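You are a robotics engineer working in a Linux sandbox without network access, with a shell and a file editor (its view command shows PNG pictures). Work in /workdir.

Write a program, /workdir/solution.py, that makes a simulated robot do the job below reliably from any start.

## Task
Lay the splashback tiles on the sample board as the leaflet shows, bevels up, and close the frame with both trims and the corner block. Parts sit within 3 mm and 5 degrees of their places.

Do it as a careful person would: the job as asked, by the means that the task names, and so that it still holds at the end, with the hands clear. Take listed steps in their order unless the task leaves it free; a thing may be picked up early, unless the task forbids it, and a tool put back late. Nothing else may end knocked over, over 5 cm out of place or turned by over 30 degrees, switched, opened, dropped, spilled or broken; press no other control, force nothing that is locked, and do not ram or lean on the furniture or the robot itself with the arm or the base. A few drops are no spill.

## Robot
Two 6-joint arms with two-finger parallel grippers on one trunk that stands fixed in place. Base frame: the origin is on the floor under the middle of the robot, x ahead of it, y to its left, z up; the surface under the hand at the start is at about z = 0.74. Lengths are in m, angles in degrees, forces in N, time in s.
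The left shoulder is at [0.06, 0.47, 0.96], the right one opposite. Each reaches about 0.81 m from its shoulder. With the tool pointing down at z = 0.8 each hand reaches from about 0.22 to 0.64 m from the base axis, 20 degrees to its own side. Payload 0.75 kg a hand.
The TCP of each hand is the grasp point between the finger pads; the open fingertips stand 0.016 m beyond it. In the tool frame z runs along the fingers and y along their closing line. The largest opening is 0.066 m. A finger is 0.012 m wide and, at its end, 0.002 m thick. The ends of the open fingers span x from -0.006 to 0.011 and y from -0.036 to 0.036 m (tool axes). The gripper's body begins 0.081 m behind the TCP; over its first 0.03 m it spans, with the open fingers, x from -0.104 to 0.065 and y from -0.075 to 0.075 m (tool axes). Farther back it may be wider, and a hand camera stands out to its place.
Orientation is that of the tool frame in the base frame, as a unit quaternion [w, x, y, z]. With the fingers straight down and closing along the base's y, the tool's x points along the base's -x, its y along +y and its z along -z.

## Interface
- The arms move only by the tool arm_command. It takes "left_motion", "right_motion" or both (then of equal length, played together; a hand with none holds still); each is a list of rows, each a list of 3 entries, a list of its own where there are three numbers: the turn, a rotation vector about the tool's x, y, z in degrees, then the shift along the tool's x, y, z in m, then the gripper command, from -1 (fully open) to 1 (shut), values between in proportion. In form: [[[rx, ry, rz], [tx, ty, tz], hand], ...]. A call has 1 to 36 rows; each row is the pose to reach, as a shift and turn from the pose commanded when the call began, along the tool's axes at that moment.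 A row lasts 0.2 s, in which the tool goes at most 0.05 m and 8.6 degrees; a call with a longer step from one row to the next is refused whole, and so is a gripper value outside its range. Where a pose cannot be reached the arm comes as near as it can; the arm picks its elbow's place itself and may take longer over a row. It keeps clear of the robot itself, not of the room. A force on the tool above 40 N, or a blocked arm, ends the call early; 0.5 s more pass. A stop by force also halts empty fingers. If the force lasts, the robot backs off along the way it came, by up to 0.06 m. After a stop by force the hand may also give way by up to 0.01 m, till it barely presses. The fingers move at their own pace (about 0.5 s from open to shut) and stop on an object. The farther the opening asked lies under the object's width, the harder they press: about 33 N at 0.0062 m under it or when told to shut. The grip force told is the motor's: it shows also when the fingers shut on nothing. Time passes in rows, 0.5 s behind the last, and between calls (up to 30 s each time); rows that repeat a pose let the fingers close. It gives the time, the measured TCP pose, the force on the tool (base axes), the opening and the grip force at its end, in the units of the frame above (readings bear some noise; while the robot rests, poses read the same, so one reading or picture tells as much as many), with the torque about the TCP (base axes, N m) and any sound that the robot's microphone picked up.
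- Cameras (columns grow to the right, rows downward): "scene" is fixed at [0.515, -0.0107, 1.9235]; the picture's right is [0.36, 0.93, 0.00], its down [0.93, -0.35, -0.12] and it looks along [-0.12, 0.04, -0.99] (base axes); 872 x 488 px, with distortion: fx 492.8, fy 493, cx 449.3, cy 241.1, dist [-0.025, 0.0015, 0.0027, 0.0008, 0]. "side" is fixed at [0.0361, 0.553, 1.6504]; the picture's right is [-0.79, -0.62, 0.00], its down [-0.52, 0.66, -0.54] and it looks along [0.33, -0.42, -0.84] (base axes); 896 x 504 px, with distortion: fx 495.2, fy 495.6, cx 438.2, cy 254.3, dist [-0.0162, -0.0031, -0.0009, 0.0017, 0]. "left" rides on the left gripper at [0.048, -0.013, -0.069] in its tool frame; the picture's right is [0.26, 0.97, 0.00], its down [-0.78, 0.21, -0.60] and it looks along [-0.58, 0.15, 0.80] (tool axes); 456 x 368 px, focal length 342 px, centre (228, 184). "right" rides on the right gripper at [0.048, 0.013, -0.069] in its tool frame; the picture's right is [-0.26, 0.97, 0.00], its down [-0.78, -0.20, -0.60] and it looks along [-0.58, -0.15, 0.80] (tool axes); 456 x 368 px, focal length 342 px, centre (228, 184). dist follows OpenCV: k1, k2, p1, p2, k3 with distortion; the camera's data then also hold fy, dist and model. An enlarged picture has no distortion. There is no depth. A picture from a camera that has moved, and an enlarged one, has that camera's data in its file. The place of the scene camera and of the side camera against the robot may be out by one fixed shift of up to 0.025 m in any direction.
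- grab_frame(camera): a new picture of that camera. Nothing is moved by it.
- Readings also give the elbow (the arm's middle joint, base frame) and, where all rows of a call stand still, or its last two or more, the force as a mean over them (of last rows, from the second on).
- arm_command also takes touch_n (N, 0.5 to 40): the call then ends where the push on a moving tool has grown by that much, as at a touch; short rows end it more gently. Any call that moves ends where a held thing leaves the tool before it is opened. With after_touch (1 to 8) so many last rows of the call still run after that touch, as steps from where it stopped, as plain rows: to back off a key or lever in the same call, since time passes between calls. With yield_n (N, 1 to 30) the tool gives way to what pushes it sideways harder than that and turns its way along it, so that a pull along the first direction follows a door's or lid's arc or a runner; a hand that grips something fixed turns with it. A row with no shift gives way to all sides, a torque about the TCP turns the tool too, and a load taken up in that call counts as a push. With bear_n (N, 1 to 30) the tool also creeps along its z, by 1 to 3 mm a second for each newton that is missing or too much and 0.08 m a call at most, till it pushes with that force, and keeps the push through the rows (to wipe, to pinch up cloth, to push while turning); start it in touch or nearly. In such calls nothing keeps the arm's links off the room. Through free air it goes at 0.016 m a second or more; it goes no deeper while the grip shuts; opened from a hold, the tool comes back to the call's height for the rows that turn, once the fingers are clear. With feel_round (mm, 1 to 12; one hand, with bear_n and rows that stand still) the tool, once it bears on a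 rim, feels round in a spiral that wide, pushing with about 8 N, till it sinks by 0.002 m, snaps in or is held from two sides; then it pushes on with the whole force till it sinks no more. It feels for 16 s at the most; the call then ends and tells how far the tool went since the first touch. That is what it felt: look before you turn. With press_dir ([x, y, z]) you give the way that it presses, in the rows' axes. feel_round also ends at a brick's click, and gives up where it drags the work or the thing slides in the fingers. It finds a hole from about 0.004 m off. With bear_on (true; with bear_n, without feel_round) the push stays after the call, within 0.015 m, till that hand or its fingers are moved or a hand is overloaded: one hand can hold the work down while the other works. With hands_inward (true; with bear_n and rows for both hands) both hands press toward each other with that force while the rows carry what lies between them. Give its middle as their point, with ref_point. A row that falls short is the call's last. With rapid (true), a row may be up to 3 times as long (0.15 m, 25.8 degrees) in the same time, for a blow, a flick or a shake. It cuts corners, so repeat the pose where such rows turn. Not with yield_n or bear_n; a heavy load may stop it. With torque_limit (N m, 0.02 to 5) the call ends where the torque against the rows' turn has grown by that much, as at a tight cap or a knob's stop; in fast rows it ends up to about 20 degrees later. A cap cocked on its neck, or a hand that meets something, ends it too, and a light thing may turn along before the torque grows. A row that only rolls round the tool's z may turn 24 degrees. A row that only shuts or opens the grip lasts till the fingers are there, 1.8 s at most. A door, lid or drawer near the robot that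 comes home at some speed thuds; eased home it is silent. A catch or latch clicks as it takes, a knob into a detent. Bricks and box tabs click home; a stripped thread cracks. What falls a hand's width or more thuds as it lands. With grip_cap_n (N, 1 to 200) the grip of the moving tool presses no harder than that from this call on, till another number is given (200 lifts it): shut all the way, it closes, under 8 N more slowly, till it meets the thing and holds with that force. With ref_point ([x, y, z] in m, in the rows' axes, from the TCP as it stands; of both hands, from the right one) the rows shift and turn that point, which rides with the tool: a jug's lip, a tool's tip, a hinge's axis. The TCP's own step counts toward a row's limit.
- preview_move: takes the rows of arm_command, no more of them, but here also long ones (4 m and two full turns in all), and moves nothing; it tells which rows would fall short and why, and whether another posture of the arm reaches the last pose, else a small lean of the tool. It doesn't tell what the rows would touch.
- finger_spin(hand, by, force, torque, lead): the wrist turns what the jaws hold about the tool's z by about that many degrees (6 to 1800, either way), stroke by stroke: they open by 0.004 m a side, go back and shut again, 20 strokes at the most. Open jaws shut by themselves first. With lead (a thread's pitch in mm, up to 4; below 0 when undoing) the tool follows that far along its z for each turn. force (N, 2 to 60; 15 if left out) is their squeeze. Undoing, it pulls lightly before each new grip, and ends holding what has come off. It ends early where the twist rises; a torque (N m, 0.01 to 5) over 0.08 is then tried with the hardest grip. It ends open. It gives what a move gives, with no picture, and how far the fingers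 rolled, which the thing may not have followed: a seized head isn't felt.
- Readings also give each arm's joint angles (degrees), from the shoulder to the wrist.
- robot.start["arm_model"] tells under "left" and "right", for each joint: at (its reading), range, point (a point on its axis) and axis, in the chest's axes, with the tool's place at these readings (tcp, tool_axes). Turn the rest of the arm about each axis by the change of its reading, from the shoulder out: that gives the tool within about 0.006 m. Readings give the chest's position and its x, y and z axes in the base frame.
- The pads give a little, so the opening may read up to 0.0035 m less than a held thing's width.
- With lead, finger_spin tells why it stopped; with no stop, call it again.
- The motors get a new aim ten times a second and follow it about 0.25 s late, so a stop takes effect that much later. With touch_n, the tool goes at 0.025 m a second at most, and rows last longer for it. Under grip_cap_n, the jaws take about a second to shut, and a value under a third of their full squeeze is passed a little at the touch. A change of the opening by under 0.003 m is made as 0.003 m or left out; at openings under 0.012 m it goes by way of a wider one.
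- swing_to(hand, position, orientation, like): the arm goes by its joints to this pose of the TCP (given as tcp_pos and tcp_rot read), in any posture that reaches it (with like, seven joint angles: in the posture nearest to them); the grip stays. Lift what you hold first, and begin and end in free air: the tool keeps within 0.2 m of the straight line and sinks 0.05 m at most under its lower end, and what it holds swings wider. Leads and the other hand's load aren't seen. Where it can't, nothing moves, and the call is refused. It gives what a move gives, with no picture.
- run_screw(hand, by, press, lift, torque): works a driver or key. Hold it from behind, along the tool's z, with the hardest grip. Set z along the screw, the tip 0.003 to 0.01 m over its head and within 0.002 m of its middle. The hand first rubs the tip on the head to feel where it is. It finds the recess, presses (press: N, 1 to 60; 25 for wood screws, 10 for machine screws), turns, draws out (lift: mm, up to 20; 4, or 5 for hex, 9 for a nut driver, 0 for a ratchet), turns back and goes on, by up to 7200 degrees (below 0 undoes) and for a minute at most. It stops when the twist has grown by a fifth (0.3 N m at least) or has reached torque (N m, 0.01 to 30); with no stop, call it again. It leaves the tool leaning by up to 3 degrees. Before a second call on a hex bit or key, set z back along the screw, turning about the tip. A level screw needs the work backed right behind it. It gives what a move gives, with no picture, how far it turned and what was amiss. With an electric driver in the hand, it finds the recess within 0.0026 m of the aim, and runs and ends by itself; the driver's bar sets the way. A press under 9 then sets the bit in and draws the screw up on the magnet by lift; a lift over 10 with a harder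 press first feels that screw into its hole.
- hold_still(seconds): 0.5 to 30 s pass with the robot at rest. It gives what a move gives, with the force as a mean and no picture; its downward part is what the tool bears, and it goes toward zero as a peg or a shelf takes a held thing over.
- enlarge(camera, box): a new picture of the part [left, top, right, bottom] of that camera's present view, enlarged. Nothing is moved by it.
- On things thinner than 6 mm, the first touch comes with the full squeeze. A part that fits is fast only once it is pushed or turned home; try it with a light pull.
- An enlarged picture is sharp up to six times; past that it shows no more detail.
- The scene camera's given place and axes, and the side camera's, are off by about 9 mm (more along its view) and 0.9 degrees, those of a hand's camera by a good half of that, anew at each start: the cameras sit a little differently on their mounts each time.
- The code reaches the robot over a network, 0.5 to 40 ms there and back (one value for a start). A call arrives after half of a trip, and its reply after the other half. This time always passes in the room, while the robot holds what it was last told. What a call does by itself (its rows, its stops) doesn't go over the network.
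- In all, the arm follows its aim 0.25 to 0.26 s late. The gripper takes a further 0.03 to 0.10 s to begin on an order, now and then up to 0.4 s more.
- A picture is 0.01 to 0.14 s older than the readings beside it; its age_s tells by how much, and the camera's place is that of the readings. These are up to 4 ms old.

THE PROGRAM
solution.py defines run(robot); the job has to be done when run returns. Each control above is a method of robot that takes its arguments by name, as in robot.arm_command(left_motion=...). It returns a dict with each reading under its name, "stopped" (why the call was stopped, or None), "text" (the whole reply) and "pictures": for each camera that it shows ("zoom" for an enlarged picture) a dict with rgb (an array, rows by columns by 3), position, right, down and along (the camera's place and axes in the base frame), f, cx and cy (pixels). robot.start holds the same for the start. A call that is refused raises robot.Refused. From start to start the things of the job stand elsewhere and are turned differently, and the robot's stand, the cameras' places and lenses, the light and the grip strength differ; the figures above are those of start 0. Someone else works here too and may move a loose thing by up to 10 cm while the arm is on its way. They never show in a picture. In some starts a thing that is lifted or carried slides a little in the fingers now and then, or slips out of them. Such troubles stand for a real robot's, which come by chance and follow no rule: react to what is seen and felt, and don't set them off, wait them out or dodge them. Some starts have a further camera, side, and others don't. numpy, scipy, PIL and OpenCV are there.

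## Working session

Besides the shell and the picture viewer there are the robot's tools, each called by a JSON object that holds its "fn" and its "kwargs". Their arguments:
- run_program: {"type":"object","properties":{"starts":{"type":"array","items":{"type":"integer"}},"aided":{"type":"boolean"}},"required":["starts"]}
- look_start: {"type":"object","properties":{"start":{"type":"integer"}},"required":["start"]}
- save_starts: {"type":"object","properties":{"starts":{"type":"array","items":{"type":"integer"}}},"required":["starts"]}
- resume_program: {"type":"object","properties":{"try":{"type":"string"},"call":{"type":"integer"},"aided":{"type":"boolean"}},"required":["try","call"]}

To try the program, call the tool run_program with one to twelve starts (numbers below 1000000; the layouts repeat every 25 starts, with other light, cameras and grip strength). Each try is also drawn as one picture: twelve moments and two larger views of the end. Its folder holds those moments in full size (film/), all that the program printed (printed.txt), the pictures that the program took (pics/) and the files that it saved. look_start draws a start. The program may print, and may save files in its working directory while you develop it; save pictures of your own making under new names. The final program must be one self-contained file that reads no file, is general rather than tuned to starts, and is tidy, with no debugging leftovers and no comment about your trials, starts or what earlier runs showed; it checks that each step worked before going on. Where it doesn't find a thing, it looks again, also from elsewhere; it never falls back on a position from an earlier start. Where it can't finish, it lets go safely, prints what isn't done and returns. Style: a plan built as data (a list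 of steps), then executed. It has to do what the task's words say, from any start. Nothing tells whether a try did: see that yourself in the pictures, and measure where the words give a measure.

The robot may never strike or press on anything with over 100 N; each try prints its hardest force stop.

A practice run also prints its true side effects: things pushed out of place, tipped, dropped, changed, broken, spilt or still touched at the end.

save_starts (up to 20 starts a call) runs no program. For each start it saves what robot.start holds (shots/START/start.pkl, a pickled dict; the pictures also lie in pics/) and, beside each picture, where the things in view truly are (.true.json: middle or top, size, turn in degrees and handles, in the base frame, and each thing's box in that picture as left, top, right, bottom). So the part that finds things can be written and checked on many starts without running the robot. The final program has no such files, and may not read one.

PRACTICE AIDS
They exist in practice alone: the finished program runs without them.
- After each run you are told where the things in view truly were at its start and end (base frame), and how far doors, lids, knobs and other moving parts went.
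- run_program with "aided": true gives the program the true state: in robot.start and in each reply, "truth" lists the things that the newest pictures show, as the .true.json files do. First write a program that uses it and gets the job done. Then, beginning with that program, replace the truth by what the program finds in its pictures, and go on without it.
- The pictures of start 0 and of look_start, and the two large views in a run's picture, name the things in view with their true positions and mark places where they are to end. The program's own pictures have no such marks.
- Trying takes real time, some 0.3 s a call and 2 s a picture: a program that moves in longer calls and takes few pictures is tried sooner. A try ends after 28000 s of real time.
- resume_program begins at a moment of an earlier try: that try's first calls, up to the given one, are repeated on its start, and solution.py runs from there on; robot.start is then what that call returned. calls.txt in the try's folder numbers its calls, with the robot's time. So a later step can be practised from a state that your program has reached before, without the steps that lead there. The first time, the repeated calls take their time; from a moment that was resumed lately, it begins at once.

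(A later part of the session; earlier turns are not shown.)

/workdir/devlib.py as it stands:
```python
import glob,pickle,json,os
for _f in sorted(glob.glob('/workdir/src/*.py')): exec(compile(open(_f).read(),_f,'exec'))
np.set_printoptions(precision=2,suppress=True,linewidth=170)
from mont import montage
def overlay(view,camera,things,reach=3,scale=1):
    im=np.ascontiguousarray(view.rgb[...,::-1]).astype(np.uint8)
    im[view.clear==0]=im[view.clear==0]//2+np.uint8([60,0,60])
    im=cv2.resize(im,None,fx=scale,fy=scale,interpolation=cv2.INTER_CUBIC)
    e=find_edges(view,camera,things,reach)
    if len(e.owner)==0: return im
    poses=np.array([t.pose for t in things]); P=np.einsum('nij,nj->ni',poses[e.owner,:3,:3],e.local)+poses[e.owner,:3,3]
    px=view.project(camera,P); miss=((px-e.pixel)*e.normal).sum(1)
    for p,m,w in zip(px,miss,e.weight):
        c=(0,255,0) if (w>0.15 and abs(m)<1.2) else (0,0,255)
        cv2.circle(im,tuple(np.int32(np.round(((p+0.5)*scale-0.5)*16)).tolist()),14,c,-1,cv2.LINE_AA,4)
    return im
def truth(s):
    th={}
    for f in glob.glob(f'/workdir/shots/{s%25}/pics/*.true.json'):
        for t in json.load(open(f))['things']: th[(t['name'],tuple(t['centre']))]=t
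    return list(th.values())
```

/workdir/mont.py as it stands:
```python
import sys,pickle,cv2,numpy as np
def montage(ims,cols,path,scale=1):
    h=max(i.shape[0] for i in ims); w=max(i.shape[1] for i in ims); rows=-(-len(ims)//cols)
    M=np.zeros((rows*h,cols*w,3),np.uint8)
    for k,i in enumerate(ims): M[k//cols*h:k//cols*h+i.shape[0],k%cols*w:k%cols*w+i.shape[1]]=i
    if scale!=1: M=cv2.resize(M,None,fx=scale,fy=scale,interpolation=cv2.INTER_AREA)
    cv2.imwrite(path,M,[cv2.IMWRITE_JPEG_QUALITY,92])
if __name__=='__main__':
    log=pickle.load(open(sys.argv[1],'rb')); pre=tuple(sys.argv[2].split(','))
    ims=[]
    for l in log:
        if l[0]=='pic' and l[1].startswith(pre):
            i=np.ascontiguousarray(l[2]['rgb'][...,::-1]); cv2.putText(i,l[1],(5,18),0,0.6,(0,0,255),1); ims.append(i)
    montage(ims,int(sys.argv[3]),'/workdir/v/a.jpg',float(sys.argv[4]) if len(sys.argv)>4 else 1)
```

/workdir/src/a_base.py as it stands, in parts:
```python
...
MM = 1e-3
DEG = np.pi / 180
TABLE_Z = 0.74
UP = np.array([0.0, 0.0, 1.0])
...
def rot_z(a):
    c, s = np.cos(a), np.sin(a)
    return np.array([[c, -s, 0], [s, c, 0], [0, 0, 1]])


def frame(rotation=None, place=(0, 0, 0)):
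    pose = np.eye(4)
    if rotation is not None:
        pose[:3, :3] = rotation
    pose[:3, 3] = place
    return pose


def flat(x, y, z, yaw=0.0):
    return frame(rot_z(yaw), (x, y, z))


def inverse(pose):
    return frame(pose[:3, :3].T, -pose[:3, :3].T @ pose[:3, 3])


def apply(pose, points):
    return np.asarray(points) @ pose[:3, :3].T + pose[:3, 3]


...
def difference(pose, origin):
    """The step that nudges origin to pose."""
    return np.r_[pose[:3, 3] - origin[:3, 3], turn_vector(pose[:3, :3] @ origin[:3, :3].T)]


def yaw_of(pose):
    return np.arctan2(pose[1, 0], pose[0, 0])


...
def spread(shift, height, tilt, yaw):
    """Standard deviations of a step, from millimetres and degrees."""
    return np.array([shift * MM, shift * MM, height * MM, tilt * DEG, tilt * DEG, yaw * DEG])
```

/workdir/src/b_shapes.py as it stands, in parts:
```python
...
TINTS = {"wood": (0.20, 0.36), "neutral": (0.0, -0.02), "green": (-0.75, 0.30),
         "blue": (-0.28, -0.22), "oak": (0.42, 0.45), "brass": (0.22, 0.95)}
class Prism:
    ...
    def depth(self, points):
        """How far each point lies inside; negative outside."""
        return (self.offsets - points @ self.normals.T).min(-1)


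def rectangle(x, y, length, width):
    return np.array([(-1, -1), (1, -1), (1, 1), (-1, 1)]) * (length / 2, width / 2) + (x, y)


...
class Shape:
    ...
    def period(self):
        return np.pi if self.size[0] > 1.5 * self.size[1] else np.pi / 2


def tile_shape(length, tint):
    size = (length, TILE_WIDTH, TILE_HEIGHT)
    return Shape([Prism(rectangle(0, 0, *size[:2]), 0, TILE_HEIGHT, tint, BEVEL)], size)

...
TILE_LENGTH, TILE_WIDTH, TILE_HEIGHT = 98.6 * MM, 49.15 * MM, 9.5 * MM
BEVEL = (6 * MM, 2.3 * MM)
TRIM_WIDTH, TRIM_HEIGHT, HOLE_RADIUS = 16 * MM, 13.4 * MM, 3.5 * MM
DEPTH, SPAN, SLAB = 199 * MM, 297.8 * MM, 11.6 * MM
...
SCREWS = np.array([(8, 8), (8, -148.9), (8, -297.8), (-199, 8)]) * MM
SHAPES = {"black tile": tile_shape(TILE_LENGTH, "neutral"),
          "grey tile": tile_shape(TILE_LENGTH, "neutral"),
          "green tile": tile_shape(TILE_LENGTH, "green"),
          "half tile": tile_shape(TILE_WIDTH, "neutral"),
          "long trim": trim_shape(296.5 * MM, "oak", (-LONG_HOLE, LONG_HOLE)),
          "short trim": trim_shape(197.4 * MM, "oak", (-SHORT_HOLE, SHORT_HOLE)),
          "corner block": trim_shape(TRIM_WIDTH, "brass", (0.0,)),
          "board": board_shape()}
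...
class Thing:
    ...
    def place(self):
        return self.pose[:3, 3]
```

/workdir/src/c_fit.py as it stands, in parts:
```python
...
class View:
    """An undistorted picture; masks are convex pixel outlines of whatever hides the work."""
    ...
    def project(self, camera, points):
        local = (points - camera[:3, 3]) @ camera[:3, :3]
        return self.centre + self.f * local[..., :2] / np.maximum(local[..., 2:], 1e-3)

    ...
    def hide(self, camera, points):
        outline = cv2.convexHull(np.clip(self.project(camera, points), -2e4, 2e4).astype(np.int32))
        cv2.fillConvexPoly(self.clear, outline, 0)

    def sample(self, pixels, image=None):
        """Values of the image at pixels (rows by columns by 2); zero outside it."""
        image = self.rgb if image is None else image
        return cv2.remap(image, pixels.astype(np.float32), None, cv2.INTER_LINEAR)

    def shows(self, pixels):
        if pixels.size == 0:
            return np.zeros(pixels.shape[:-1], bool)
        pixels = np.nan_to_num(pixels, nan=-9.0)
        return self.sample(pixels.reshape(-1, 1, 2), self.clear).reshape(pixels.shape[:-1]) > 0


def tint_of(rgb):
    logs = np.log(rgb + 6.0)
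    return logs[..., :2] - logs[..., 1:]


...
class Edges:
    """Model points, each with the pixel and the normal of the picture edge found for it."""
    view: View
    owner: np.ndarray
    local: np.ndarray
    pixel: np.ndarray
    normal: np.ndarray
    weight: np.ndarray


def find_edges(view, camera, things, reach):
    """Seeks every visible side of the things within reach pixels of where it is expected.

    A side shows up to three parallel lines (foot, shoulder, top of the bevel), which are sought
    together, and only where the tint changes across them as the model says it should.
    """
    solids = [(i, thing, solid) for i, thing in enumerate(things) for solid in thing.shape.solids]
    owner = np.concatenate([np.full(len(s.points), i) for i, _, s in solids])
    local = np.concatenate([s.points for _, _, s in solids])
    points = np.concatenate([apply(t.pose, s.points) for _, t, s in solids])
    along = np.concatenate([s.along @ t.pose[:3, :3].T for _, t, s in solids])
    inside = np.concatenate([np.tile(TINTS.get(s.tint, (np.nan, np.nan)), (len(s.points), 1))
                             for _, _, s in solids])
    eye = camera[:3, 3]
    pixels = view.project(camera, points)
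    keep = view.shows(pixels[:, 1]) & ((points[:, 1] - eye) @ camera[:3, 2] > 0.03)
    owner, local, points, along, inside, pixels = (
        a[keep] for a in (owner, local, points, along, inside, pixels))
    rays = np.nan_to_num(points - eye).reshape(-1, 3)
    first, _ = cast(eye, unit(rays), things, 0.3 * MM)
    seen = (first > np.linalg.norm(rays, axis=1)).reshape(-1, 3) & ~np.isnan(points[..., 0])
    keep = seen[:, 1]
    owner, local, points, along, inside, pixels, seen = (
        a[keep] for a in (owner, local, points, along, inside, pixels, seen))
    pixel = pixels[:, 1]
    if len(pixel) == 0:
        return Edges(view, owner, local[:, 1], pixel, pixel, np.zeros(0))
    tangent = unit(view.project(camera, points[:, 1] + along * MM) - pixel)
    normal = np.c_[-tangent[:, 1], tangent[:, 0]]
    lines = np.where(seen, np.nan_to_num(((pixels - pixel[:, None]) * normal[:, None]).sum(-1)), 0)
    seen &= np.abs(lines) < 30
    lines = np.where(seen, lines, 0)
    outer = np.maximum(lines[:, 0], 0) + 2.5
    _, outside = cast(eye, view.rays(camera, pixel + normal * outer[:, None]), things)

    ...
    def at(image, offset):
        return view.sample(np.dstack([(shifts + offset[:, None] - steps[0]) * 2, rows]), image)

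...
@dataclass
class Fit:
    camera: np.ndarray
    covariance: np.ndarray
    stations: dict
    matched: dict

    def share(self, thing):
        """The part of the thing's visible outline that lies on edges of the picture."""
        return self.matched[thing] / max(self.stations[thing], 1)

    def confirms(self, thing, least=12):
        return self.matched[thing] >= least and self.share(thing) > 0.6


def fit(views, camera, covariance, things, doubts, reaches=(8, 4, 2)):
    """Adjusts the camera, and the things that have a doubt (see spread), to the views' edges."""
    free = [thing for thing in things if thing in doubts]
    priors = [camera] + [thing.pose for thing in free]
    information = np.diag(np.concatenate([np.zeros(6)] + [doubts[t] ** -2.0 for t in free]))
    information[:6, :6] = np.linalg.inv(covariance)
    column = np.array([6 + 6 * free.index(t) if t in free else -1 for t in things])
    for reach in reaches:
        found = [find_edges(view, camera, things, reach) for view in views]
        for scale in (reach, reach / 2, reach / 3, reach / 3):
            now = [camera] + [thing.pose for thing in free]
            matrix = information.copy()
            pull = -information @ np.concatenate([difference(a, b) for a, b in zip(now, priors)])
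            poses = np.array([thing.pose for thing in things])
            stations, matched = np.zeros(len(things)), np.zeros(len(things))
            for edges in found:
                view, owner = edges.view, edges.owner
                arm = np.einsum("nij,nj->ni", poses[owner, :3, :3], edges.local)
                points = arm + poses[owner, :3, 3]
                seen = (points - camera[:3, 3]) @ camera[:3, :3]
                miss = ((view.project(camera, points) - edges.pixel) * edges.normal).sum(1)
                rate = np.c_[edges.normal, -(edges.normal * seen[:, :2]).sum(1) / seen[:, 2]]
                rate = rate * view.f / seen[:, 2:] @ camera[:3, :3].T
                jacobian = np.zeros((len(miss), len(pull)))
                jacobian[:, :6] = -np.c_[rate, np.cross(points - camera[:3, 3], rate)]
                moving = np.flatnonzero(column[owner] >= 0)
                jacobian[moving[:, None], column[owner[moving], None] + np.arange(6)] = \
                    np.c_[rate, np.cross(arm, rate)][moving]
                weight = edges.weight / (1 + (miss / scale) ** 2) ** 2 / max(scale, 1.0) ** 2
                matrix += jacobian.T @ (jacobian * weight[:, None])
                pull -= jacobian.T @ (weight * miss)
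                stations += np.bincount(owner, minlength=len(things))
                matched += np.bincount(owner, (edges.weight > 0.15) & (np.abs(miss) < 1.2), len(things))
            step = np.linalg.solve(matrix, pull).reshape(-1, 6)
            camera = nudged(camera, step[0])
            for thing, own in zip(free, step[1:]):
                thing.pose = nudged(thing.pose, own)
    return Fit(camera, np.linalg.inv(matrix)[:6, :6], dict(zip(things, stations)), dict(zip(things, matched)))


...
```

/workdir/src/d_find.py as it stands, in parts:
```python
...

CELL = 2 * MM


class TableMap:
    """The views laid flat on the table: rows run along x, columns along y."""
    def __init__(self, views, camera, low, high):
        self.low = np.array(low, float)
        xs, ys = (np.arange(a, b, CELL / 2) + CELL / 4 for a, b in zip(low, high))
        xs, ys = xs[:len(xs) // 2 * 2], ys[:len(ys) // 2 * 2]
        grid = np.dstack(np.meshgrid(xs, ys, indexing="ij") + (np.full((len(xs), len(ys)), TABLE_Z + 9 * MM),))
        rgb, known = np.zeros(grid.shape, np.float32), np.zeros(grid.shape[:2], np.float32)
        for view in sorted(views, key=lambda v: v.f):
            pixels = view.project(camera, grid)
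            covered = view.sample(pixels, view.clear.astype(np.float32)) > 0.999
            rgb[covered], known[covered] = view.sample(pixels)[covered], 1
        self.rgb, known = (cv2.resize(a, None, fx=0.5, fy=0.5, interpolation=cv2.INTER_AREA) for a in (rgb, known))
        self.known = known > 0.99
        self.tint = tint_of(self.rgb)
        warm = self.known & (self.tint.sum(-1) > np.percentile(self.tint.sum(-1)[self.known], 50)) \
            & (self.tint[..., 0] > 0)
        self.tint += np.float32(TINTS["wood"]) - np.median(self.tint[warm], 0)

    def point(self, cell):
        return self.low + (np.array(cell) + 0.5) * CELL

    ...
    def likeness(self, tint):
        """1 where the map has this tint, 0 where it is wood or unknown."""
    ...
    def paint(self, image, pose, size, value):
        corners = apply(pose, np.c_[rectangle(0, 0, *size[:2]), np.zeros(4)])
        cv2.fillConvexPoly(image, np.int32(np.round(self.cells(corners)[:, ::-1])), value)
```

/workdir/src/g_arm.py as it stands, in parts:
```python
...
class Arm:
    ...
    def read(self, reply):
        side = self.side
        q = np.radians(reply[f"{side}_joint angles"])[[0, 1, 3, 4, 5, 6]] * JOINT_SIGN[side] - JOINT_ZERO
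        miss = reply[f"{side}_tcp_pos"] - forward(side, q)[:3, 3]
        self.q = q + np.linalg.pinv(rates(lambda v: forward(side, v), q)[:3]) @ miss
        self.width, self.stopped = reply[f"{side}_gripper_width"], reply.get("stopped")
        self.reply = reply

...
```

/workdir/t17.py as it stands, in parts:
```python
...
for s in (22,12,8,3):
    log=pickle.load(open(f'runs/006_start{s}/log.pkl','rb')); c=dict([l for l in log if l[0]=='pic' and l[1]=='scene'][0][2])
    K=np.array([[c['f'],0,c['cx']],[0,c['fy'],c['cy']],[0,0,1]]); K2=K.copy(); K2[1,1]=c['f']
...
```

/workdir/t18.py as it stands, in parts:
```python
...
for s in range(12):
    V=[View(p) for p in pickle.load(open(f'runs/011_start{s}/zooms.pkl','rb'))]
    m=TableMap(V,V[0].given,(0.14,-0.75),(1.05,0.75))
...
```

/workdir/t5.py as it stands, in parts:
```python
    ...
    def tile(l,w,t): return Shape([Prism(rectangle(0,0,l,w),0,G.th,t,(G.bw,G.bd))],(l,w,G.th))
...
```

View /workdir/v/a.jpg

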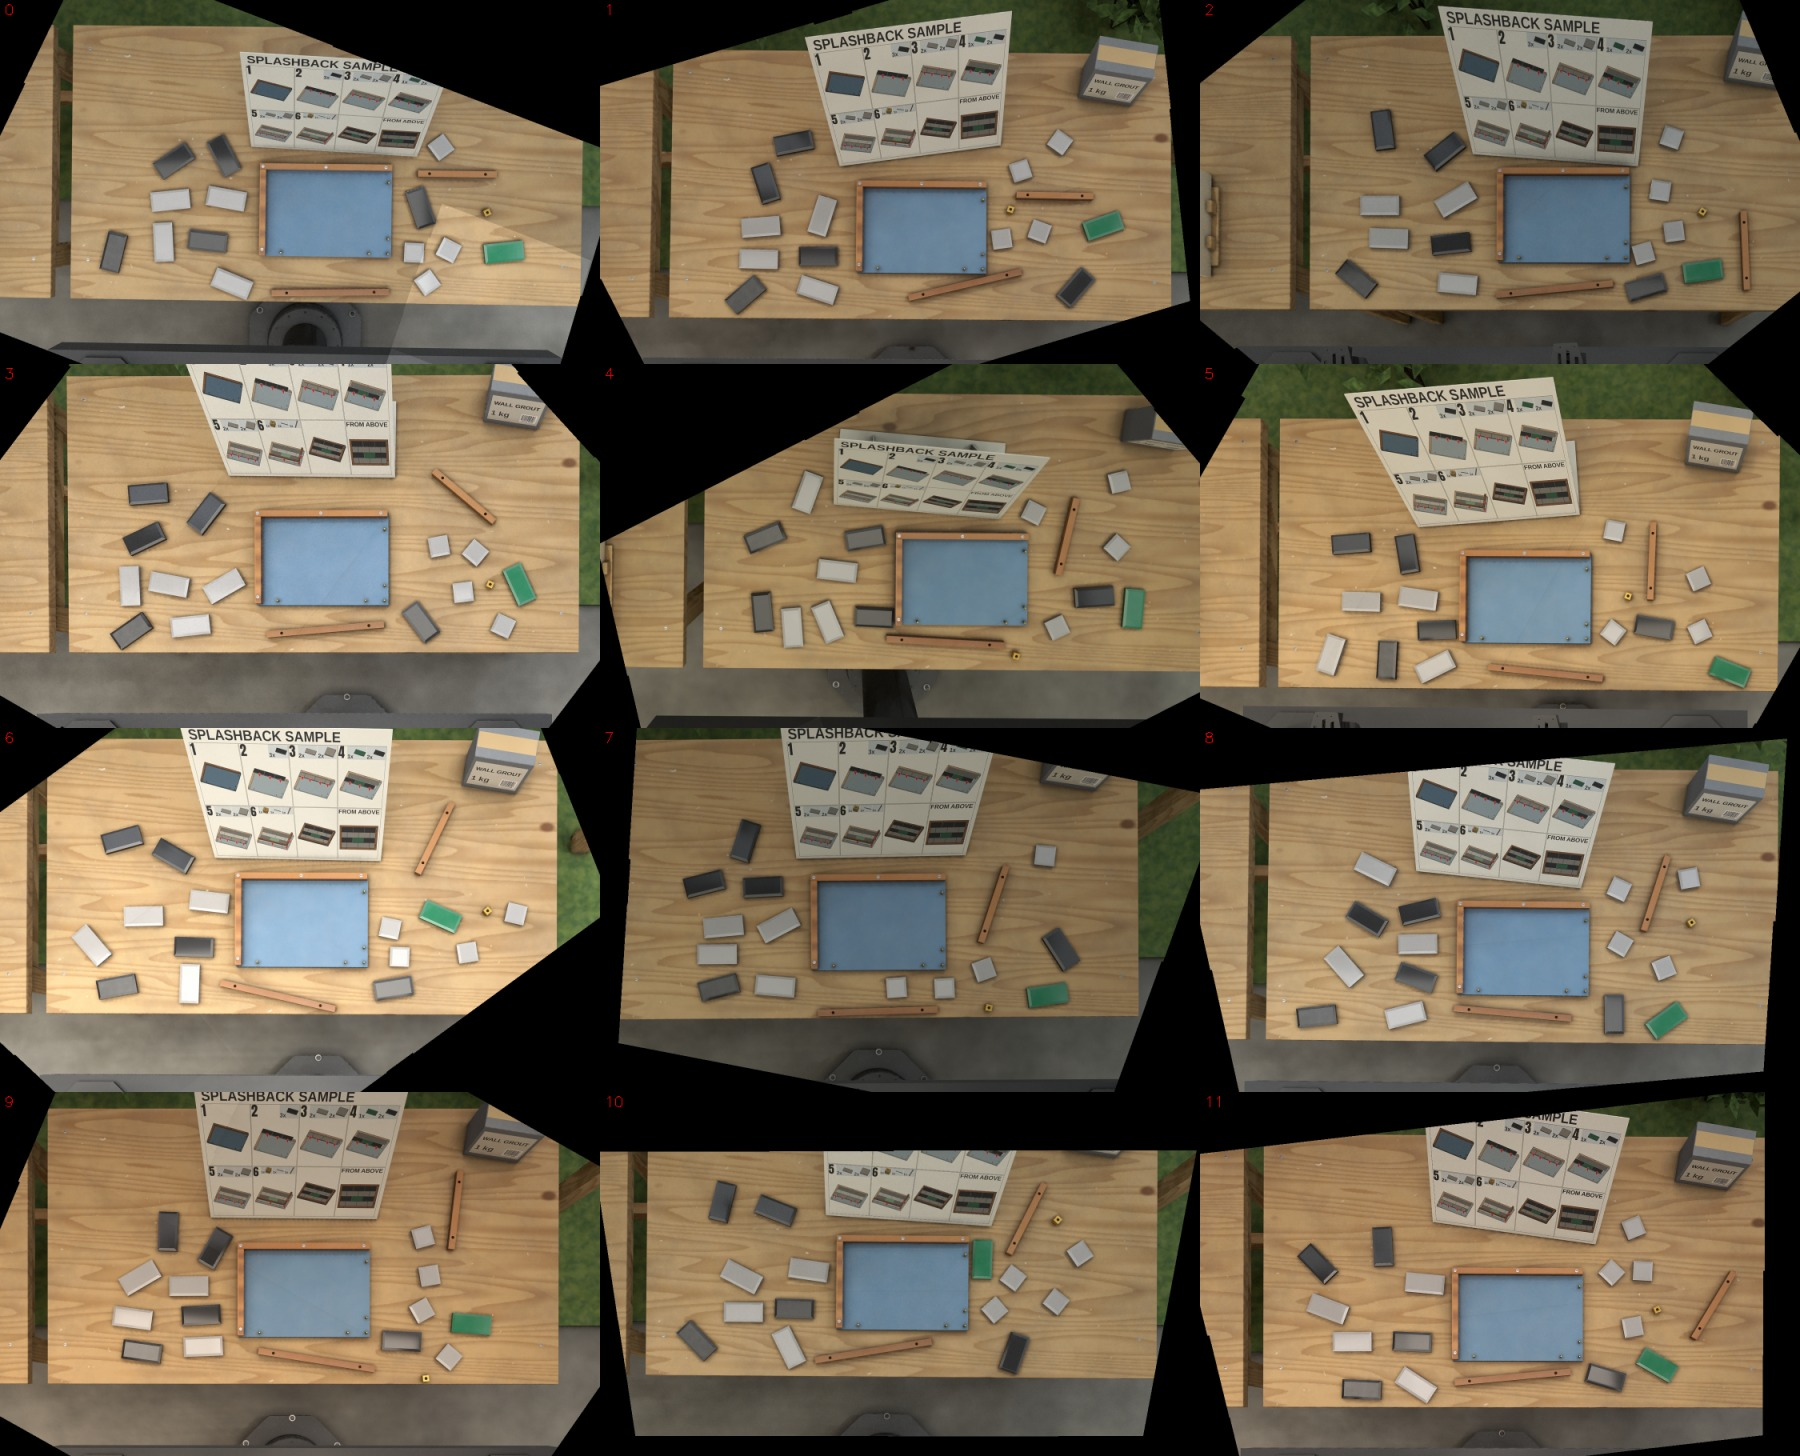

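```bash
cd /workdir && python3 - <<'EOF'
import re
p='src/c_fit.py'; s=open(p).read()
s=s.replace('''    view: View
    owner: np.ndarray
    local: np.ndarray
    pixel''','''    view: View
    owner: np.ndarray
    end: np.ndarray
    local: np.ndarray
    pixel''')
s=s.replace('''    local = np.concatenate([s.points for _, _, s in solids])
''','''    end = np.concatenate([np.abs(s.outward[:, 0]) > 0.5 for _, _, s in solids])
    local = np.concatenate([s.points for _, _, s in solids])
''')
s=s.replace('''    owner, local, points, along, inside, pixels = (
        a[keep] for a in (owner, local, points, along, inside, pixels))''','''    owner, end, local, points, along, inside, pixels = (
        a[keep] for a in (owner, end, local, points, along, inside, pixels))''')
s=s.replace('''    owner, local, points, along, inside, pixels, seen = (
        a[keep] for a in (owner, local, points, along, inside, pixels, seen))''','''    owner, end, local, points, along, inside, pixels, seen = (
        a[keep] for a in (owner, end, local, points, along, inside, pixels, seen))''')
s=s.replace("Edges(view, owner, local[:, 1]","Edges(view, owner, end, local[:, 1]")
s=s.replace('''class Fit:
    camera: np.ndarray''','''class Fit:
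    """For each thing, the stations in sight and those that lie on an edge: [long sides, ends]."""
    camera: np.ndarray''')
s=s.replace('''    def share(self, thing):
        """The part of the thing's visible outline that lies on edges of the picture."""
        return self.matched[thing] / max(self.stations[thing], 1)

    def confirms(self, thing, least=12):
        return self.matched[thing] >= least and self.share(thing) > 0.6
''','''    def share(self, *things):
        """The part of the things' visible outlines that lies on edges of the picture."""
        return sum(self.matched[t].sum() for t in things) / max(sum(self.stations[t].sum() for t in things), 1)

    def confirms(self, thing):
        stations, matched = self.stations[thing], self.matched[thing]
        return matched.sum() >= 10 and self.share(thing) > 0.6 and (matched >= 0.5 * stations - 1).all()

    def refutes(self, thing):
        return self.stations[thing].sum() >= 20 and self.share(thing) < 0.35
''')
s=s.replace('''def fit(views, camera, covariance, things, doubts, reaches=(8, 4, 2)):''','''def fit(views, camera, covariance, things, doubts, reaches=(8, 4, 2), start=None):''')
s=s.replace('''    column = np.array([6 + 6 * free.index(t) if t in free else -1 for t in things])
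''','''    column = np.array([6 + 6 * free.index(t) if t in free else -1 for t in things])
    camera = camera if start is None else start
''')
s=s.replace("stations, matched = np.zeros(len(things)), np.zeros(len(things))","stations, matched = np.zeros((2, len(things), 2))")
s=s.replace('''                stations += np.bincount(owner, minlength=len(things))
                matched += np.bincount(owner, (edges.weight > 0.15) & (np.abs(miss) < 1.2), len(things))
''','''                side = (owner, edges.end.astype(int))
                np.add.at(stations, side, 1)
                np.add.at(matched, side, (edges.weight > 0.15) & (np.abs(miss) < 1.2))
''')
open(p,'w').write(s)
EOF
cat > src/d2_room.py <<'EOF'


# ---------------------------------------------------------------- the room, by the scene camera

WORK_AREA = np.array([(0.17, -0.72), (0.95, 0.68)])
SCENE_FOCUS = 1500
STOCK = {"black tile": 5, "grey tile": 4, "green tile": 1, "half tile": 4,
         "long trim": 1, "short trim": 1, "corner block": 1}
SHEET_WIDTH, SHEET_HEIGHT, SHEET_LEAN, STAND_DEPTH = 0.42, 0.302, 30 * DEG, 0.195
SHEET_UP = np.array([np.sin(SHEET_LEAN), 0, np.cos(SHEET_LEAN)])
FIELD = flat(-DEPTH / 2, -SPAN / 2, 0)
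LYING = spread(6, 0.01, 0.01, 4)
KNOWN = np.diag(spread(0.01, 0.01, 0.001, 0.001) ** 2)


class Trouble(Exception):
    """Something is not as planned; the room has to be looked at again."""


def sheet_outline(margin):
    """Points round the leaflet's sheet, in the frame of the middle of its foot."""
    corners = rectangle(SHEET_HEIGHT / 2, 0, SHEET_HEIGHT + 2 * margin, SHEET_WIDTH + 2 * margin)
    points = np.vstack([np.linspace(a, b, 30, False) for a, b in zip(corners, np.roll(corners, -1, 0))])
    return points[:, :1] * SHEET_UP + points[:, 1:] * (0, 1, 0) + 4 * MM * UP


def find_leaflet(table, eye, board):
    """The pose of the leaflet that stands behind the board, by the outline of its paper."""
    paper = cv2.blur(np.float32(table.likeness("neutral")), (3, 3))
    feet = np.array([(x, y, 0) for x in np.arange(15, 130, 3) for y in np.arange(-300, 0, 4)]) * MM
    feet, best = apply(board.pose, feet), (-np.inf, None)
    for yaw in yaw_of(board.pose) + np.arange(-16, 17, 1.5) * DEG:
        rays = feet[:, None] + np.vstack([sheet_outline(-5 * MM), sheet_outline(5 * MM)]) @ rot_z(yaw).T - eye
        cells = np.float32(table.cells(eye + rays * (MAP_Z - eye[2]) / rays[..., 2:])[..., ::-1])
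        inner, outer = np.split(cv2.remap(paper, cells, None, cv2.INTER_NEAREST), 2, 1)
        known = np.split(cv2.remap(np.uint8(table.known), cells, None, cv2.INTER_NEAREST), 2, 1)[1]
        score = ((inner - outer) * known).sum(1)
        best = max(best, (score.max(), flat(*feet[np.argmax(score)], yaw)), key=lambda pair: pair[0])
    return best[1]


def lightness(views, camera, tile):
    """Brightness of a tile's faces against its surroundings; gloss only ever adds, so the darker ones count."""
    x, y = np.array(tile.shape.size[:2]) / 2 - BEVEL[0] / 2
    line, z = np.linspace(-0.8, 0.8, 12), TILE_HEIGHT - BEVEL[1] / 2
    faces = [[(t * x, s * y, z) for t in line] for s in (-1, 1)] + [[(s * x, t * y, z) for t in line] for s in (-1, 1)]
    faces.append([(t * x * 0.8, t * y * 0.8, TILE_HEIGHT) for t in line])
    ratios = []
    for view in views:
        pixels = view.project(camera, apply(tile.pose, faces))
        if view.shows(pixels).all():
            around = view.rgb[::4, ::4][view.clear[::4, ::4] > 0]
            wood = around[np.abs(tint_of(around) - TINTS["wood"]).max(1) < 0.15]
            ratios.append(np.sort(np.median(view.sample(pixels).mean(-1), 1))[1] / np.median(wood.mean(1)))
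    return np.mean(ratios) if ratios else np.nan


class Room:
    """The board, the leaflet and the parts, as far as they have been seen."""

    def __init__(self, robot):
        self.robot, self.whole = robot, View(robot.start["pictures"]["scene"])
        self.camera = self.whole.given
        self.board = self.leaflet = None
        self.parts = []

    @property
    def things(self):
        return [self.board] + self.parts

    def mask(self, view, camera):
        foot = np.array([(x, y, 0) for x in (0, STAND_DEPTH) for y in (-SHEET_WIDTH / 2, SHEET_WIDTH / 2)])
        points = apply(self.leaflet, np.vstack([sheet_outline(4 * MM), foot]))
        ahead = points[(points - camera[:3, 3]) @ camera[:3, 2] > 0.03]
        if len(ahead) > 2:
            view.hide(camera, ahead)

    def photograph(self, low, high, focus=SCENE_FOCUS):
        """Enlarged views from the scene camera that together show this part of the table."""
        size = np.array(self.whole.clear.shape[::-1])
        box = size * max(self.whole.f / focus, 1 / 6)
        grid = [(x, y, TABLE_Z) for x in np.linspace(low[0], high[0], 30) for y in np.linspace(low[1], high[1], 50)]
        pixels = self.whole.project(self.camera, np.array(grid))
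        pixels = np.clip(pixels[((pixels > -10) & (pixels < size + 10)).all(1)], 0, size)
        first, last = pixels.min(0), pixels.max(0) - box
        counts = np.ceil(np.maximum(last - first, 0) / (0.9 * box)).astype(int) + 1
        lines = [np.linspace(a, b, n) if n > 1 else [(a + b) / 2] for a, b, n in zip(first, last, counts)]
        views = []
        for corner in np.clip(list(itertools.product(*lines)), 0, size - box):
            if (np.abs(pixels - corner - box / 2) < 0.45 * box).all(1).any():
                reply = self.robot.enlarge(camera="scene", box=[int(v) for v in (*corner, *(corner + box))])
                views.append(View(reply["pictures"]["zoom"]))
        return views

    def find_board(self, views):
        table = TableMap(views, self.camera, *WORK_AREA)
        size = np.array([DEPTH, SPAN]) + TRIM_WIDTH
        _, x, y, yaw = table.search("blue", size, np.arange(-10, 11, 2) * DEG)[0]
        board = Thing("board", flat(x, y, TABLE_Z, yaw) @ flat(*size / 2, 0))
        found = fit(views, self.camera, np.diag(spread(10, 20, 1, 1) ** 2), [board], {board: LYING}, (10, 6, 3, 2, 2))
        if not found.confirms(board):
            raise Trouble("the board is not seen")
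        self.board, self.camera = board, found.camera
        self.leaflet = find_leaflet(TableMap(views, self.camera, WORK_AREA[0], WORK_AREA[1] + (0.2, 0)),
                                    self.camera[:3, 3], board)

    def support(self, point):
        """The height of the table, or of the slab, under a point."""
        on_slab = self.board.shape.solids[0].depth(np.r_[apply(inverse(self.board.pose), point)[:2], SLAB / 2]) > 0
        return TABLE_Z + SLAB * on_slab

    def examine(self, views, kind, x, y, yaw):
        """The part of this kind that lies about here, if the pictures bear it out."""
        start = flat(x, y, self.support(np.array([x, y, 0])), yaw)
        views = [v for v in views if v.shows(v.project(self.camera, apply(start, SHAPES[kind].corners))).any()]
        others = [t for t in self.things if np.linalg.norm(t.place - start[:3, 3]) < 0.25 or t is self.board]
        results = []
        for along, across in ((0, 0), (0, -3), (0, 3), (-8, 0), (8, 0)):
            part = Thing(kind, start @ flat(along * MM, across * MM, 0))
            found = fit(views, self.camera, KNOWN, others + [part], {part: LYING}, (6, 3, 2))
            if found.confirms(part):
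                results.append((found.share(part), part))
            if found.share(part) > 0.9 or found.share(part) < 0.3:
                break
        return max(results, key=lambda pair: pair[0])[1] if results else None

    def missing(self, *kinds):
        return sum(STOCK[kind] for kind in kinds) - sum(part.kind in kinds for part in self.parts)

    def search(self, views):
        """Adds the parts that are missing and can be seen."""
        table = TableMap(views, self.camera, *WORK_AREA)
        for kinds in (("grey tile", "black tile"), ("green tile",), ("half tile",),
                      ("long trim",), ("short trim",), ("corner block",)):
            if not self.missing(*kinds):
                continue
            shape, allowed = SHAPES[kinds[0]], np.ones(table.known.shape, np.uint8)
            table.paint(allowed, self.board.pose @ flat(TRIM_WIDTH / 2, -SPAN / 2, 0), (0.03, SPAN + 0.04), 0)
            table.paint(allowed, self.board.pose @ flat(-DEPTH / 2, TRIM_WIDTH / 2, 0), (DEPTH + 0.04, 0.03), 0)
            for part in self.parts:
                table.paint(allowed, part.pose, np.add(part.shape.size[:2], 8 * MM), 0)
            yaws = np.arange(0, shape.period, min(10 * DEG, 8 * MM / shape.size[0]))
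            for score, *place in table.search(shape.solids[0].tint, shape.size, yaws, allowed > 0,
                                              self.missing(*kinds) + 6):
                if score > 0.15 and self.missing(*kinds):
                    self.parts += filter(None, [self.examine(views, kinds[0], *place)])

    def survey(self):
        """Checks all that is known against new pictures, and seeks what has gone."""
        views = self.photograph(*WORK_AREA)
        first = self.board is None
        if first:
            self.find_board(views)
        for view in views:
            self.mask(view, self.camera)
        if self.parts:
            found = fit(views, self.camera, KNOWN, self.things, dict.fromkeys(self.parts, LYING), (5, 3, 2))
            self.parts = [part for part in self.parts if found.confirms(part)]
        self.search(views)
        if first:
            self.camera = fit(views, self.camera, np.diag(spread(1, 10, 0.7, 0.01) ** 2), self.things,
                              dict.fromkeys(self.things, LYING), (4, 2, 2)).camera
        return views
EOF
python3 - <<'EOF'
p='/workdir/src/d_find.py'; s=open(p).read()
s=s.replace("CELL = 2 * MM\n","CELL, MAP_Z = 2 * MM, TABLE_Z + 9 * MM\n").replace("TABLE_Z + 9 * MM),))","MAP_Z),))")
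open(p,'w').write(s)
p='/workdir/src/b_shapes.py'; s=open(p).read()
s=s.replace('''        return np.pi if self.size[0] > 1.5 * self.size[1] else np.pi / 2
''','''        return np.pi if self.size[0] > 1.5 * self.size[1] else np.pi / 2

    @property
    def corners(self):
        return np.c_[self.solids[0].corners, np.zeros(4)]
''')
open(p,'w').write(s)
EOF
cd /workdir/src && mv d_find.py d1_find.py && cd .. && cat > t19.py <<'EOF'
from devlib import *
import time,sys
class Fake:
    def __init__(s,n): s.start=pickle.load(open(f'shots/{n}/start.pkl','rb'))
def pics(s):
    if s<12: return pickle.load(open(f'runs/011_start{s}/zooms.pkl','rb'))
    return [l[2] for l in pickle.load(open(f'runs/006_start{s}/log.pkl','rb')) if l[0]=='pic' and l[1][0] in 'bz']
ims=[]
for s in [int(a) for a in sys.argv[1:]] or list(range(13))+[22]:
    R=Room(Fake(s)); P=pics(s); R.photograph=lambda *a:[View(p) for p in P]; R.camera=View(P[0]).given
    t0=time.time(); V=R.survey(); t1=time.time()
    F=fit(V,R.camera,KNOWN,R.things,{},(2,))
    tr=truth(s); T=np.array([t['centre'][:2] for t in tr]); parts=[t for t in R.parts if t.kind!='corner block']; E=np.array([t.place[:2] for t in parts])
    A=np.c_[np.eye(2),T.mean(0)-E.mean(0)]
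    for _ in range(2):
        idx=[np.argmin(np.linalg.norm(T-(A@np.r_[e,1]),axis=1)) for e in E]; A,_=cv2.estimateAffinePartial2D(E,T[idx],ransacReprojThreshold=0.02)
    res=E@A[:,:2].T+A[:,2]-T[idx]
    li={n:sorted(round(float(lightness(V,R.camera,t)),2) for t,i in zip(parts,idx) if tr[i]['name']==n) for n in('black tile','grey tile')}
    print(s,len(R.parts),'t %.1f'%(t1-t0),'minshare %.2f'%min(F.share(t) for t in R.things),'blk',[round(F.share(t),2) for t in R.parts if t.kind=='corner block'],'scale %.4f res %.1f'%(np.hypot(*A[0,:2]),np.abs(res).max()*1e3),*li.values())
    G=frame(rot_z(np.arctan2(A[1,0],A[0,0])),np.r_[A[:,2],0]); G[:2,:2]=A[:,:2]
    mv=lambda p: flat(*apply(G,p[:3,3]),yaw_of(p)+np.arctan2(A[1,0],A[0,0]))
    pickle.dump((mv(R.leaflet),[(t.kind if t.kind!='grey tile' else tr[idx[parts.index(t)]]['name'],mv(t.pose)) for t in R.things]),open(f'v/room{s}.pkl','wb'))
    m=TableMap([View(p) for p in P],R.camera,(0.2,-0.7),(1.05,0.7)); i=np.ascontiguousarray(m.rgb[...,::-1]).astype(np.uint8)
    def draw(pts,c):
        e=R.camera[:3,3]; r=pts-e; cv2.polylines(i,[np.int32(m.cells(e+r*(MAP_Z-e[2])/r[:,2:])[:,::-1]*16)],True,c,1,cv2.LINE_AA,4)
    draw(apply(R.leaflet,sheet_outline(0)),(0,0,255))
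    for t in R.things: draw(apply(t.pose,t.shape.corners+UP*t.shape.solids[0].top),(255,0,0))
    ims.append(np.ascontiguousarray(i[::-1,::-1]))
montage(ims,3,'v/a.jpg',0.8)
EOF
python3 t19.py
```

```text
0 17 t 8.5 minshare 0.60 blk [np.float64(1.0)] scale 0.9998 res 0.8 [0.48, 0.53, 0.56, 0.63, 0.64] [1.18, 1.19, 1.21, 1.28]
1 17 t 9.7 minshare 0.90 blk [np.float64(0.9)] scale 1.0005 res 0.6 [0.39, 0.41, 0.57, 0.6, 0.61] [1.17, 1.18, 1.18, 1.19]
2 17 t 9.8 minshare 0.93 blk [np.float64(0.98)] scale 1.0016 res 0.6 [0.34, 0.37, 0.42, 0.56, 0.6] [1.17, 1.17, 1.19, 1.22]
3 17 t 9.9 minshare 0.65 blk [np.float64(1.0)] scale 1.0003 res 1.4 [0.37, 0.4, 0.42, 0.48, 0.59] [1.21, 1.22, 1.24, 1.25]
4 17 t 9.6 minshare 0.79 blk [np.float64(0.95)] scale 0.9985 res 0.5 [0.33, 0.34, 0.4, 0.46, 0.56] [1.11, 1.17, 1.19, 1.2]
5 17 t 8.3 minshare 0.71 blk [np.float64(0.71)] scale 1.0003 res 0.6 [0.41, 0.43, 0.58, 0.59, 0.6] [1.2, 1.21, 1.22, 1.22]
6 17 t 11.8 minshare 0.60 blk [np.float64(1.0)] scale 1.0009 res 74.4 [0.43, 0.44, 0.46, 0.55, 0.57] [1.13, 1.13, 1.22, 1.24, nan]
7 17 t 10.2 minshare 0.95 blk [np.float64(1.0)] scale 1.0001 res 0.6 [0.36, 0.37, 0.4, 0.52, 0.59] [1.17, 1.18, 1.2, 1.22]
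8 17 t 10.4 minshare 0.92 blk [np.float64(0.97)] scale 0.9996 res 0.6 [0.38, 0.57, 0.57, 0.57, 0.58] [1.17, 1.21, 1.22, 1.23]
9 17 t 12.2 minshare 0.74 blk [np.float64(0.96)] scale 1.0007 res 65.3 [0.36, 0.44, 0.51, 0.58, 0.6, nan] [1.13, 1.18, 1.19, 1.21]
10 17 t 8.2 minshare 0.81 blk [np.float64(0.93)] scale 1.0004 res 0.6 [0.36, 0.4, 0.43, 0.51, 0.59] [1.16, 1.2, 1.21, 1.23]
11 15 t 12.5 minshare 0.97 blk [] scale 0.9997 res 0.9 [0.38, 0.39, 0.51, 0.51, 0.56] [1.15, 1.15, 1.18, 1.2]
12 17 t 8.0 minshare 0.82 blk [np.float64(0.87)] scale 0.9998 res 1.0 [0.32, 0.33, 0.35, 0.37, nan] [1.13, 1.15, 1.16, 1.19]
22 17 t 7.7 minshare 0.61 blk [np.float64(0.95)] scale 1.0005 res 0.9 [0.34, 0.4, 0.52, 0.55, 0.57] [1.11, 1.13, 1.14, 1.18]
```

View /workdir/v/a.jpg

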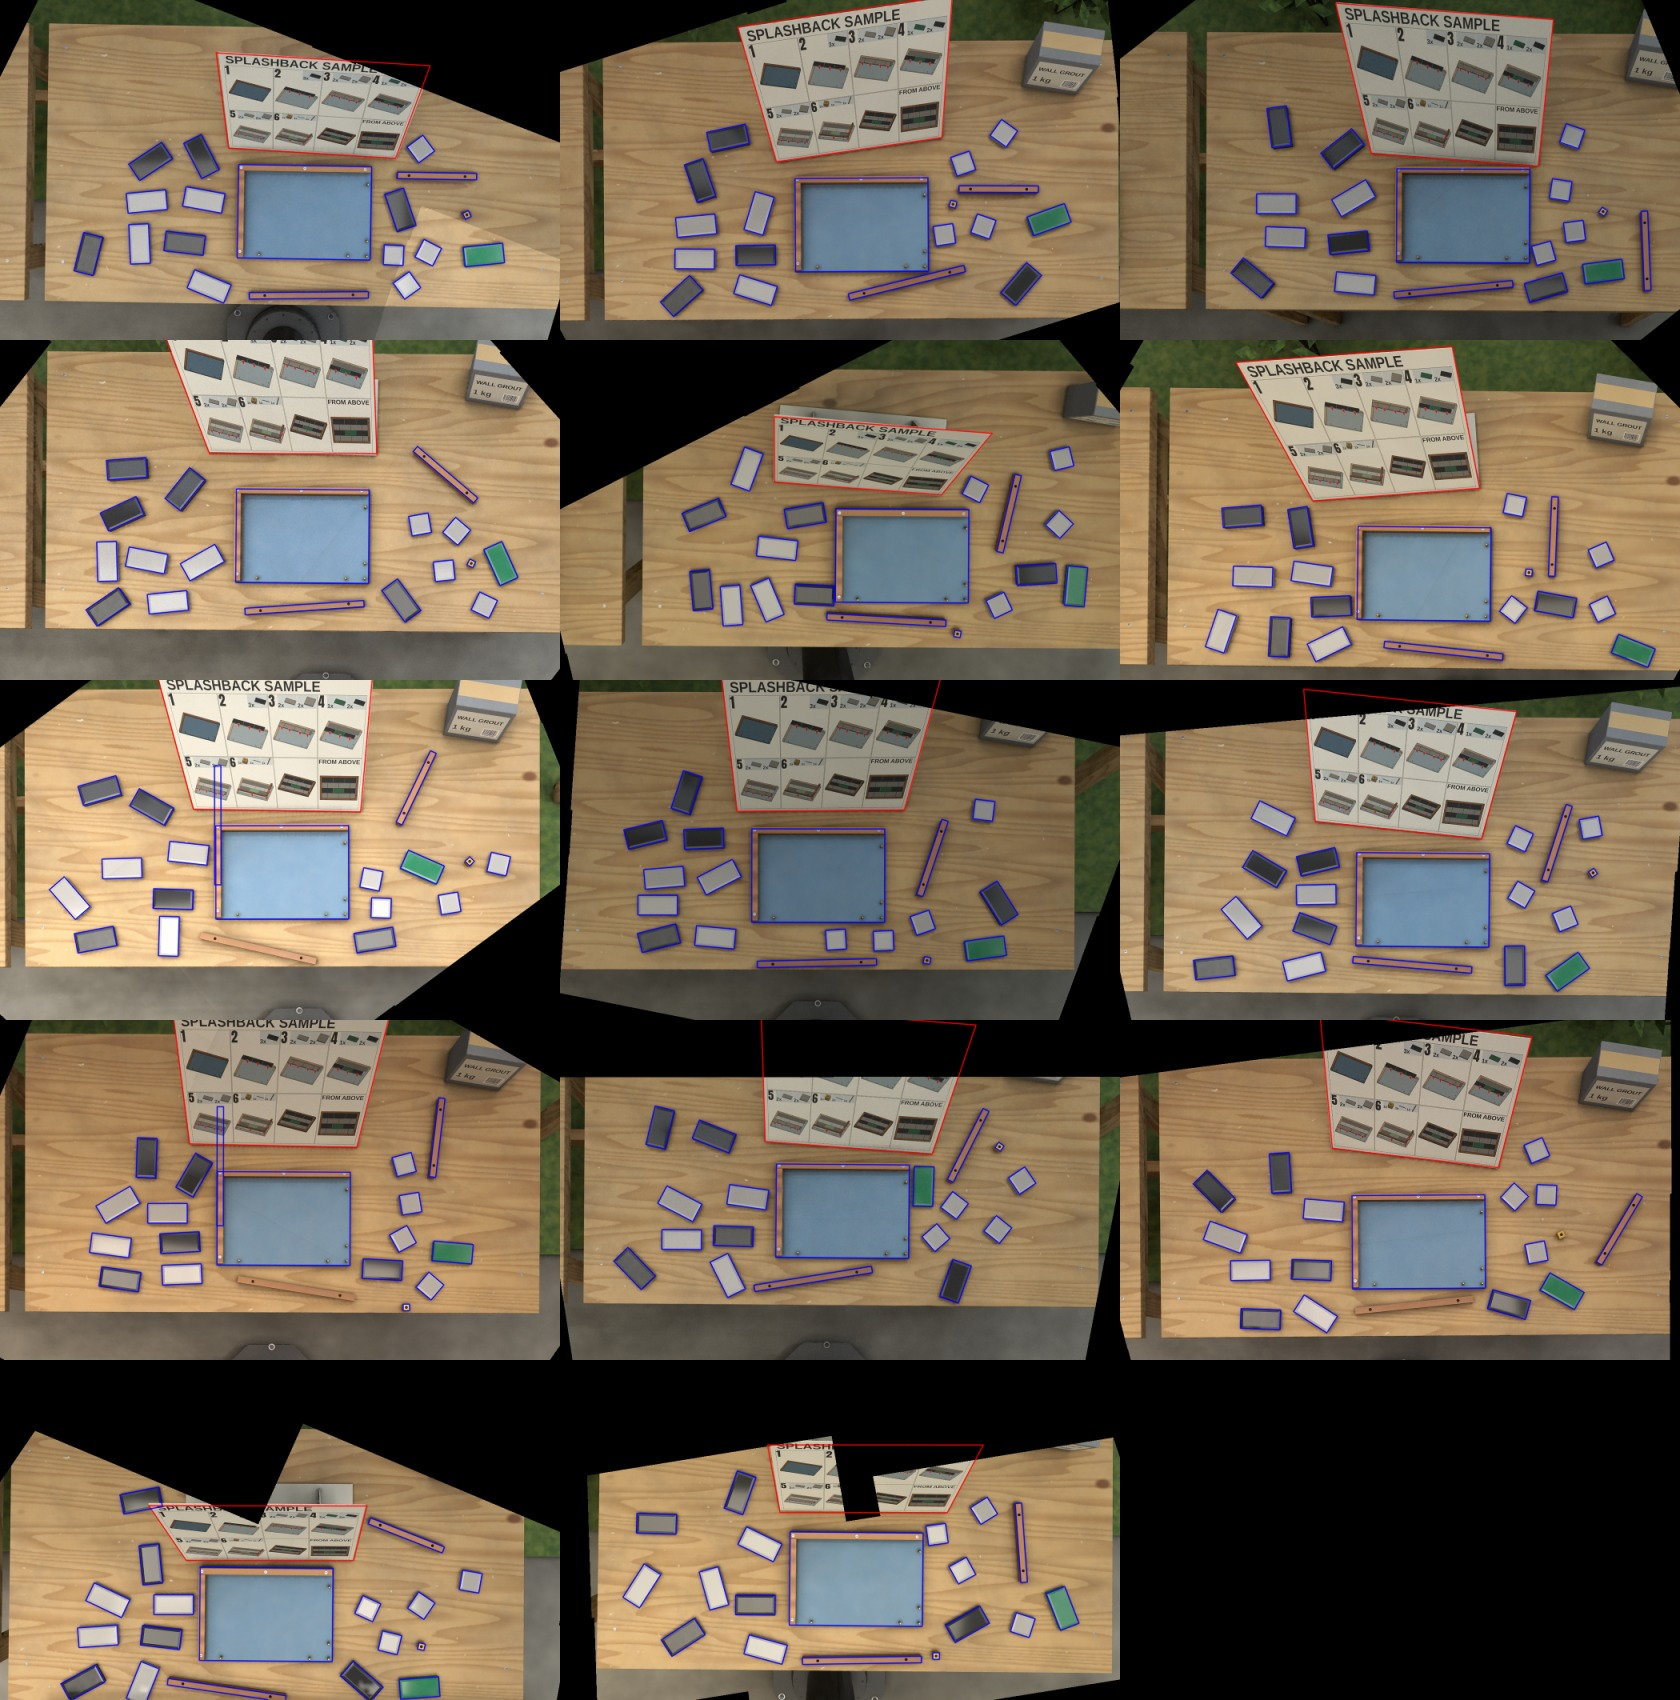

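```bash
cd /workdir && cat > t20.py <<'EOF'
from devlib import *
import devlib
class Fake:
    def __init__(s,n): s.start=pickle.load(open(f'shots/{n}/start.pkl','rb'))
ims=[]
for s in (6,11):
    R=Room(Fake(s)); P=pickle.load(open(f'runs/011_start{s}/zooms.pkl','rb')); V=[View(p) for p in P]; R.camera=V[0].given; R.find_board(V)
    m=TableMap(V,R.camera,*WORK_AREA)
    ims+=[np.ascontiguousarray(np.uint8(np.dstack([m.likeness('brass'),m.likeness('oak'),m.likeness('oak')])*255)[::-1,::-1])]
    for kind in ('long trim','corner block'):
        sh=SHAPES[kind]
        for sc,x,y,yaw in m.search(sh.solids[0].tint,sh.size,np.arange(0,sh.period,min(10*DEG,8*MM/sh.size[0])),None,5):
            t=Thing(kind,flat(x,y,TABLE_Z,yaw)); F=fit(V,R.camera,KNOWN,[R.board,t],{t:LYING},(6,3,2))
            print(s,kind,np.round([sc,x,y,yaw/DEG],3),F.stations[t],F.matched[t],difference(t.pose,flat(x,y,TABLE_Z,yaw))[[0,1,5]]*[1e3,1e3,57])
            if (kind=='long trim' and x<0.41 and sc>0.2) or (kind=='corner block' and s==11 and sc>0.3):
                v=min(V,key=lambda v:np.abs(v.project(R.camera,t.place)-(436,244)).max()); c=v.project(R.camera,t.place); k=2 if kind=='long trim' else 8
                o=overlay(v,R.camera,[R.board,t],scale=k); ims.append(cv2.getRectSubPix(o,(700,390),tuple(c*k)))
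montage(ims,2,'v/a.jpg')
EOF
sed -i 's/    e=find_edges(view,camera,things,reach)/    e=find_edges(view,camera,things,reach)/' devlib.py; python3 t20.py
```

```text
6 long trim [ 0.69  0.38  0.06 77.3 ] [541.  44.] [261.  20.] [-2.4  -1.2   0.04]
6 long trim [ 0.6   0.68 -0.02 89.66] [172.  10.] [170.  10.] [-0.04  1.22  0.45]
6 long trim [0.52 0.6  0.15 0.  ] [232.  44.] [86. 14.] [0.97 0.55 0.77]
6 long trim [  0.49   0.76  -0.33 154.59] [352.  55.] [168.   0.] [ 0.15  0.32 -0.2 ]
6 long trim [  0.41   0.95   0.18 179.33] [309.  33.] [6. 6.] [ 1.8  -2.6  -0.58]
6 corner block [ 0.91  0.59 -0.47 50.  ] [12. 16.] [12. 16.] [ 0.25 -0.1  -3.56]
6 corner block [0.75 0.47 0.65 0.  ] [12. 16.] [5. 5.] [-2.09 -0.88  0.07]
6 corner block [0.69 0.84 0.65 0.  ] [24. 32.] [12.  2.] [0.56 2.69 0.59]
6 corner block [0.61 0.57 0.65 0.  ] [12. 16.] [5. 0.] [ 0.   -0.15  0.96]
6 corner block [0.6  0.65 0.65 0.  ] [12. 16.] [6. 2.] [-1.16  2.26 -0.34]
11 long trim [ 0.64  0.34 -0.03 95.85] [856.  88.] [420.  35.] [-1.46 -1.69 -0.06]
11 long trim [ 0.62  0.61 -0.06 89.66] [109.  20.] [108.  20.] [0.11 0.99 0.45]
11 long trim [0.53 0.49 0.11 0.  ] [332.  52.] [152.  11.] [-4.75 -0.24  0.49]
11 long trim [  0.48   0.54  -0.56 148.41] [380.  44.] [240.   0.] [-0.15 -0.25  0.87]
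11 long trim [ 0.4   0.61  0.09 91.21] [462.  44.] [204.   0.] [-0.08 -0.04 -1.33]
11 corner block [ 0.91  0.51 -0.4   0.  ] [24. 32.] [12. 22.] [-0.2  -0.02  2.51]
11 corner block [0.57 0.41 0.62 0.  ] [24. 32.] [10. 10.] [-1.   -3.25  0.81]
11 corner block [ 0.55  0.4   0.61 80.  ] [24. 32.] [10. 10.] [ 0.86 -2.36  4.64]
11 corner block [ 0.53  0.71  0.62 80.  ] [12. 16.] [4. 3.] [-2.63 -0.76  0.86]
11 corner block [ 0.49  0.71  0.61 10.  ] [12. 16.] [4. 5.] [-2.74 -0.87 -1.76]
```

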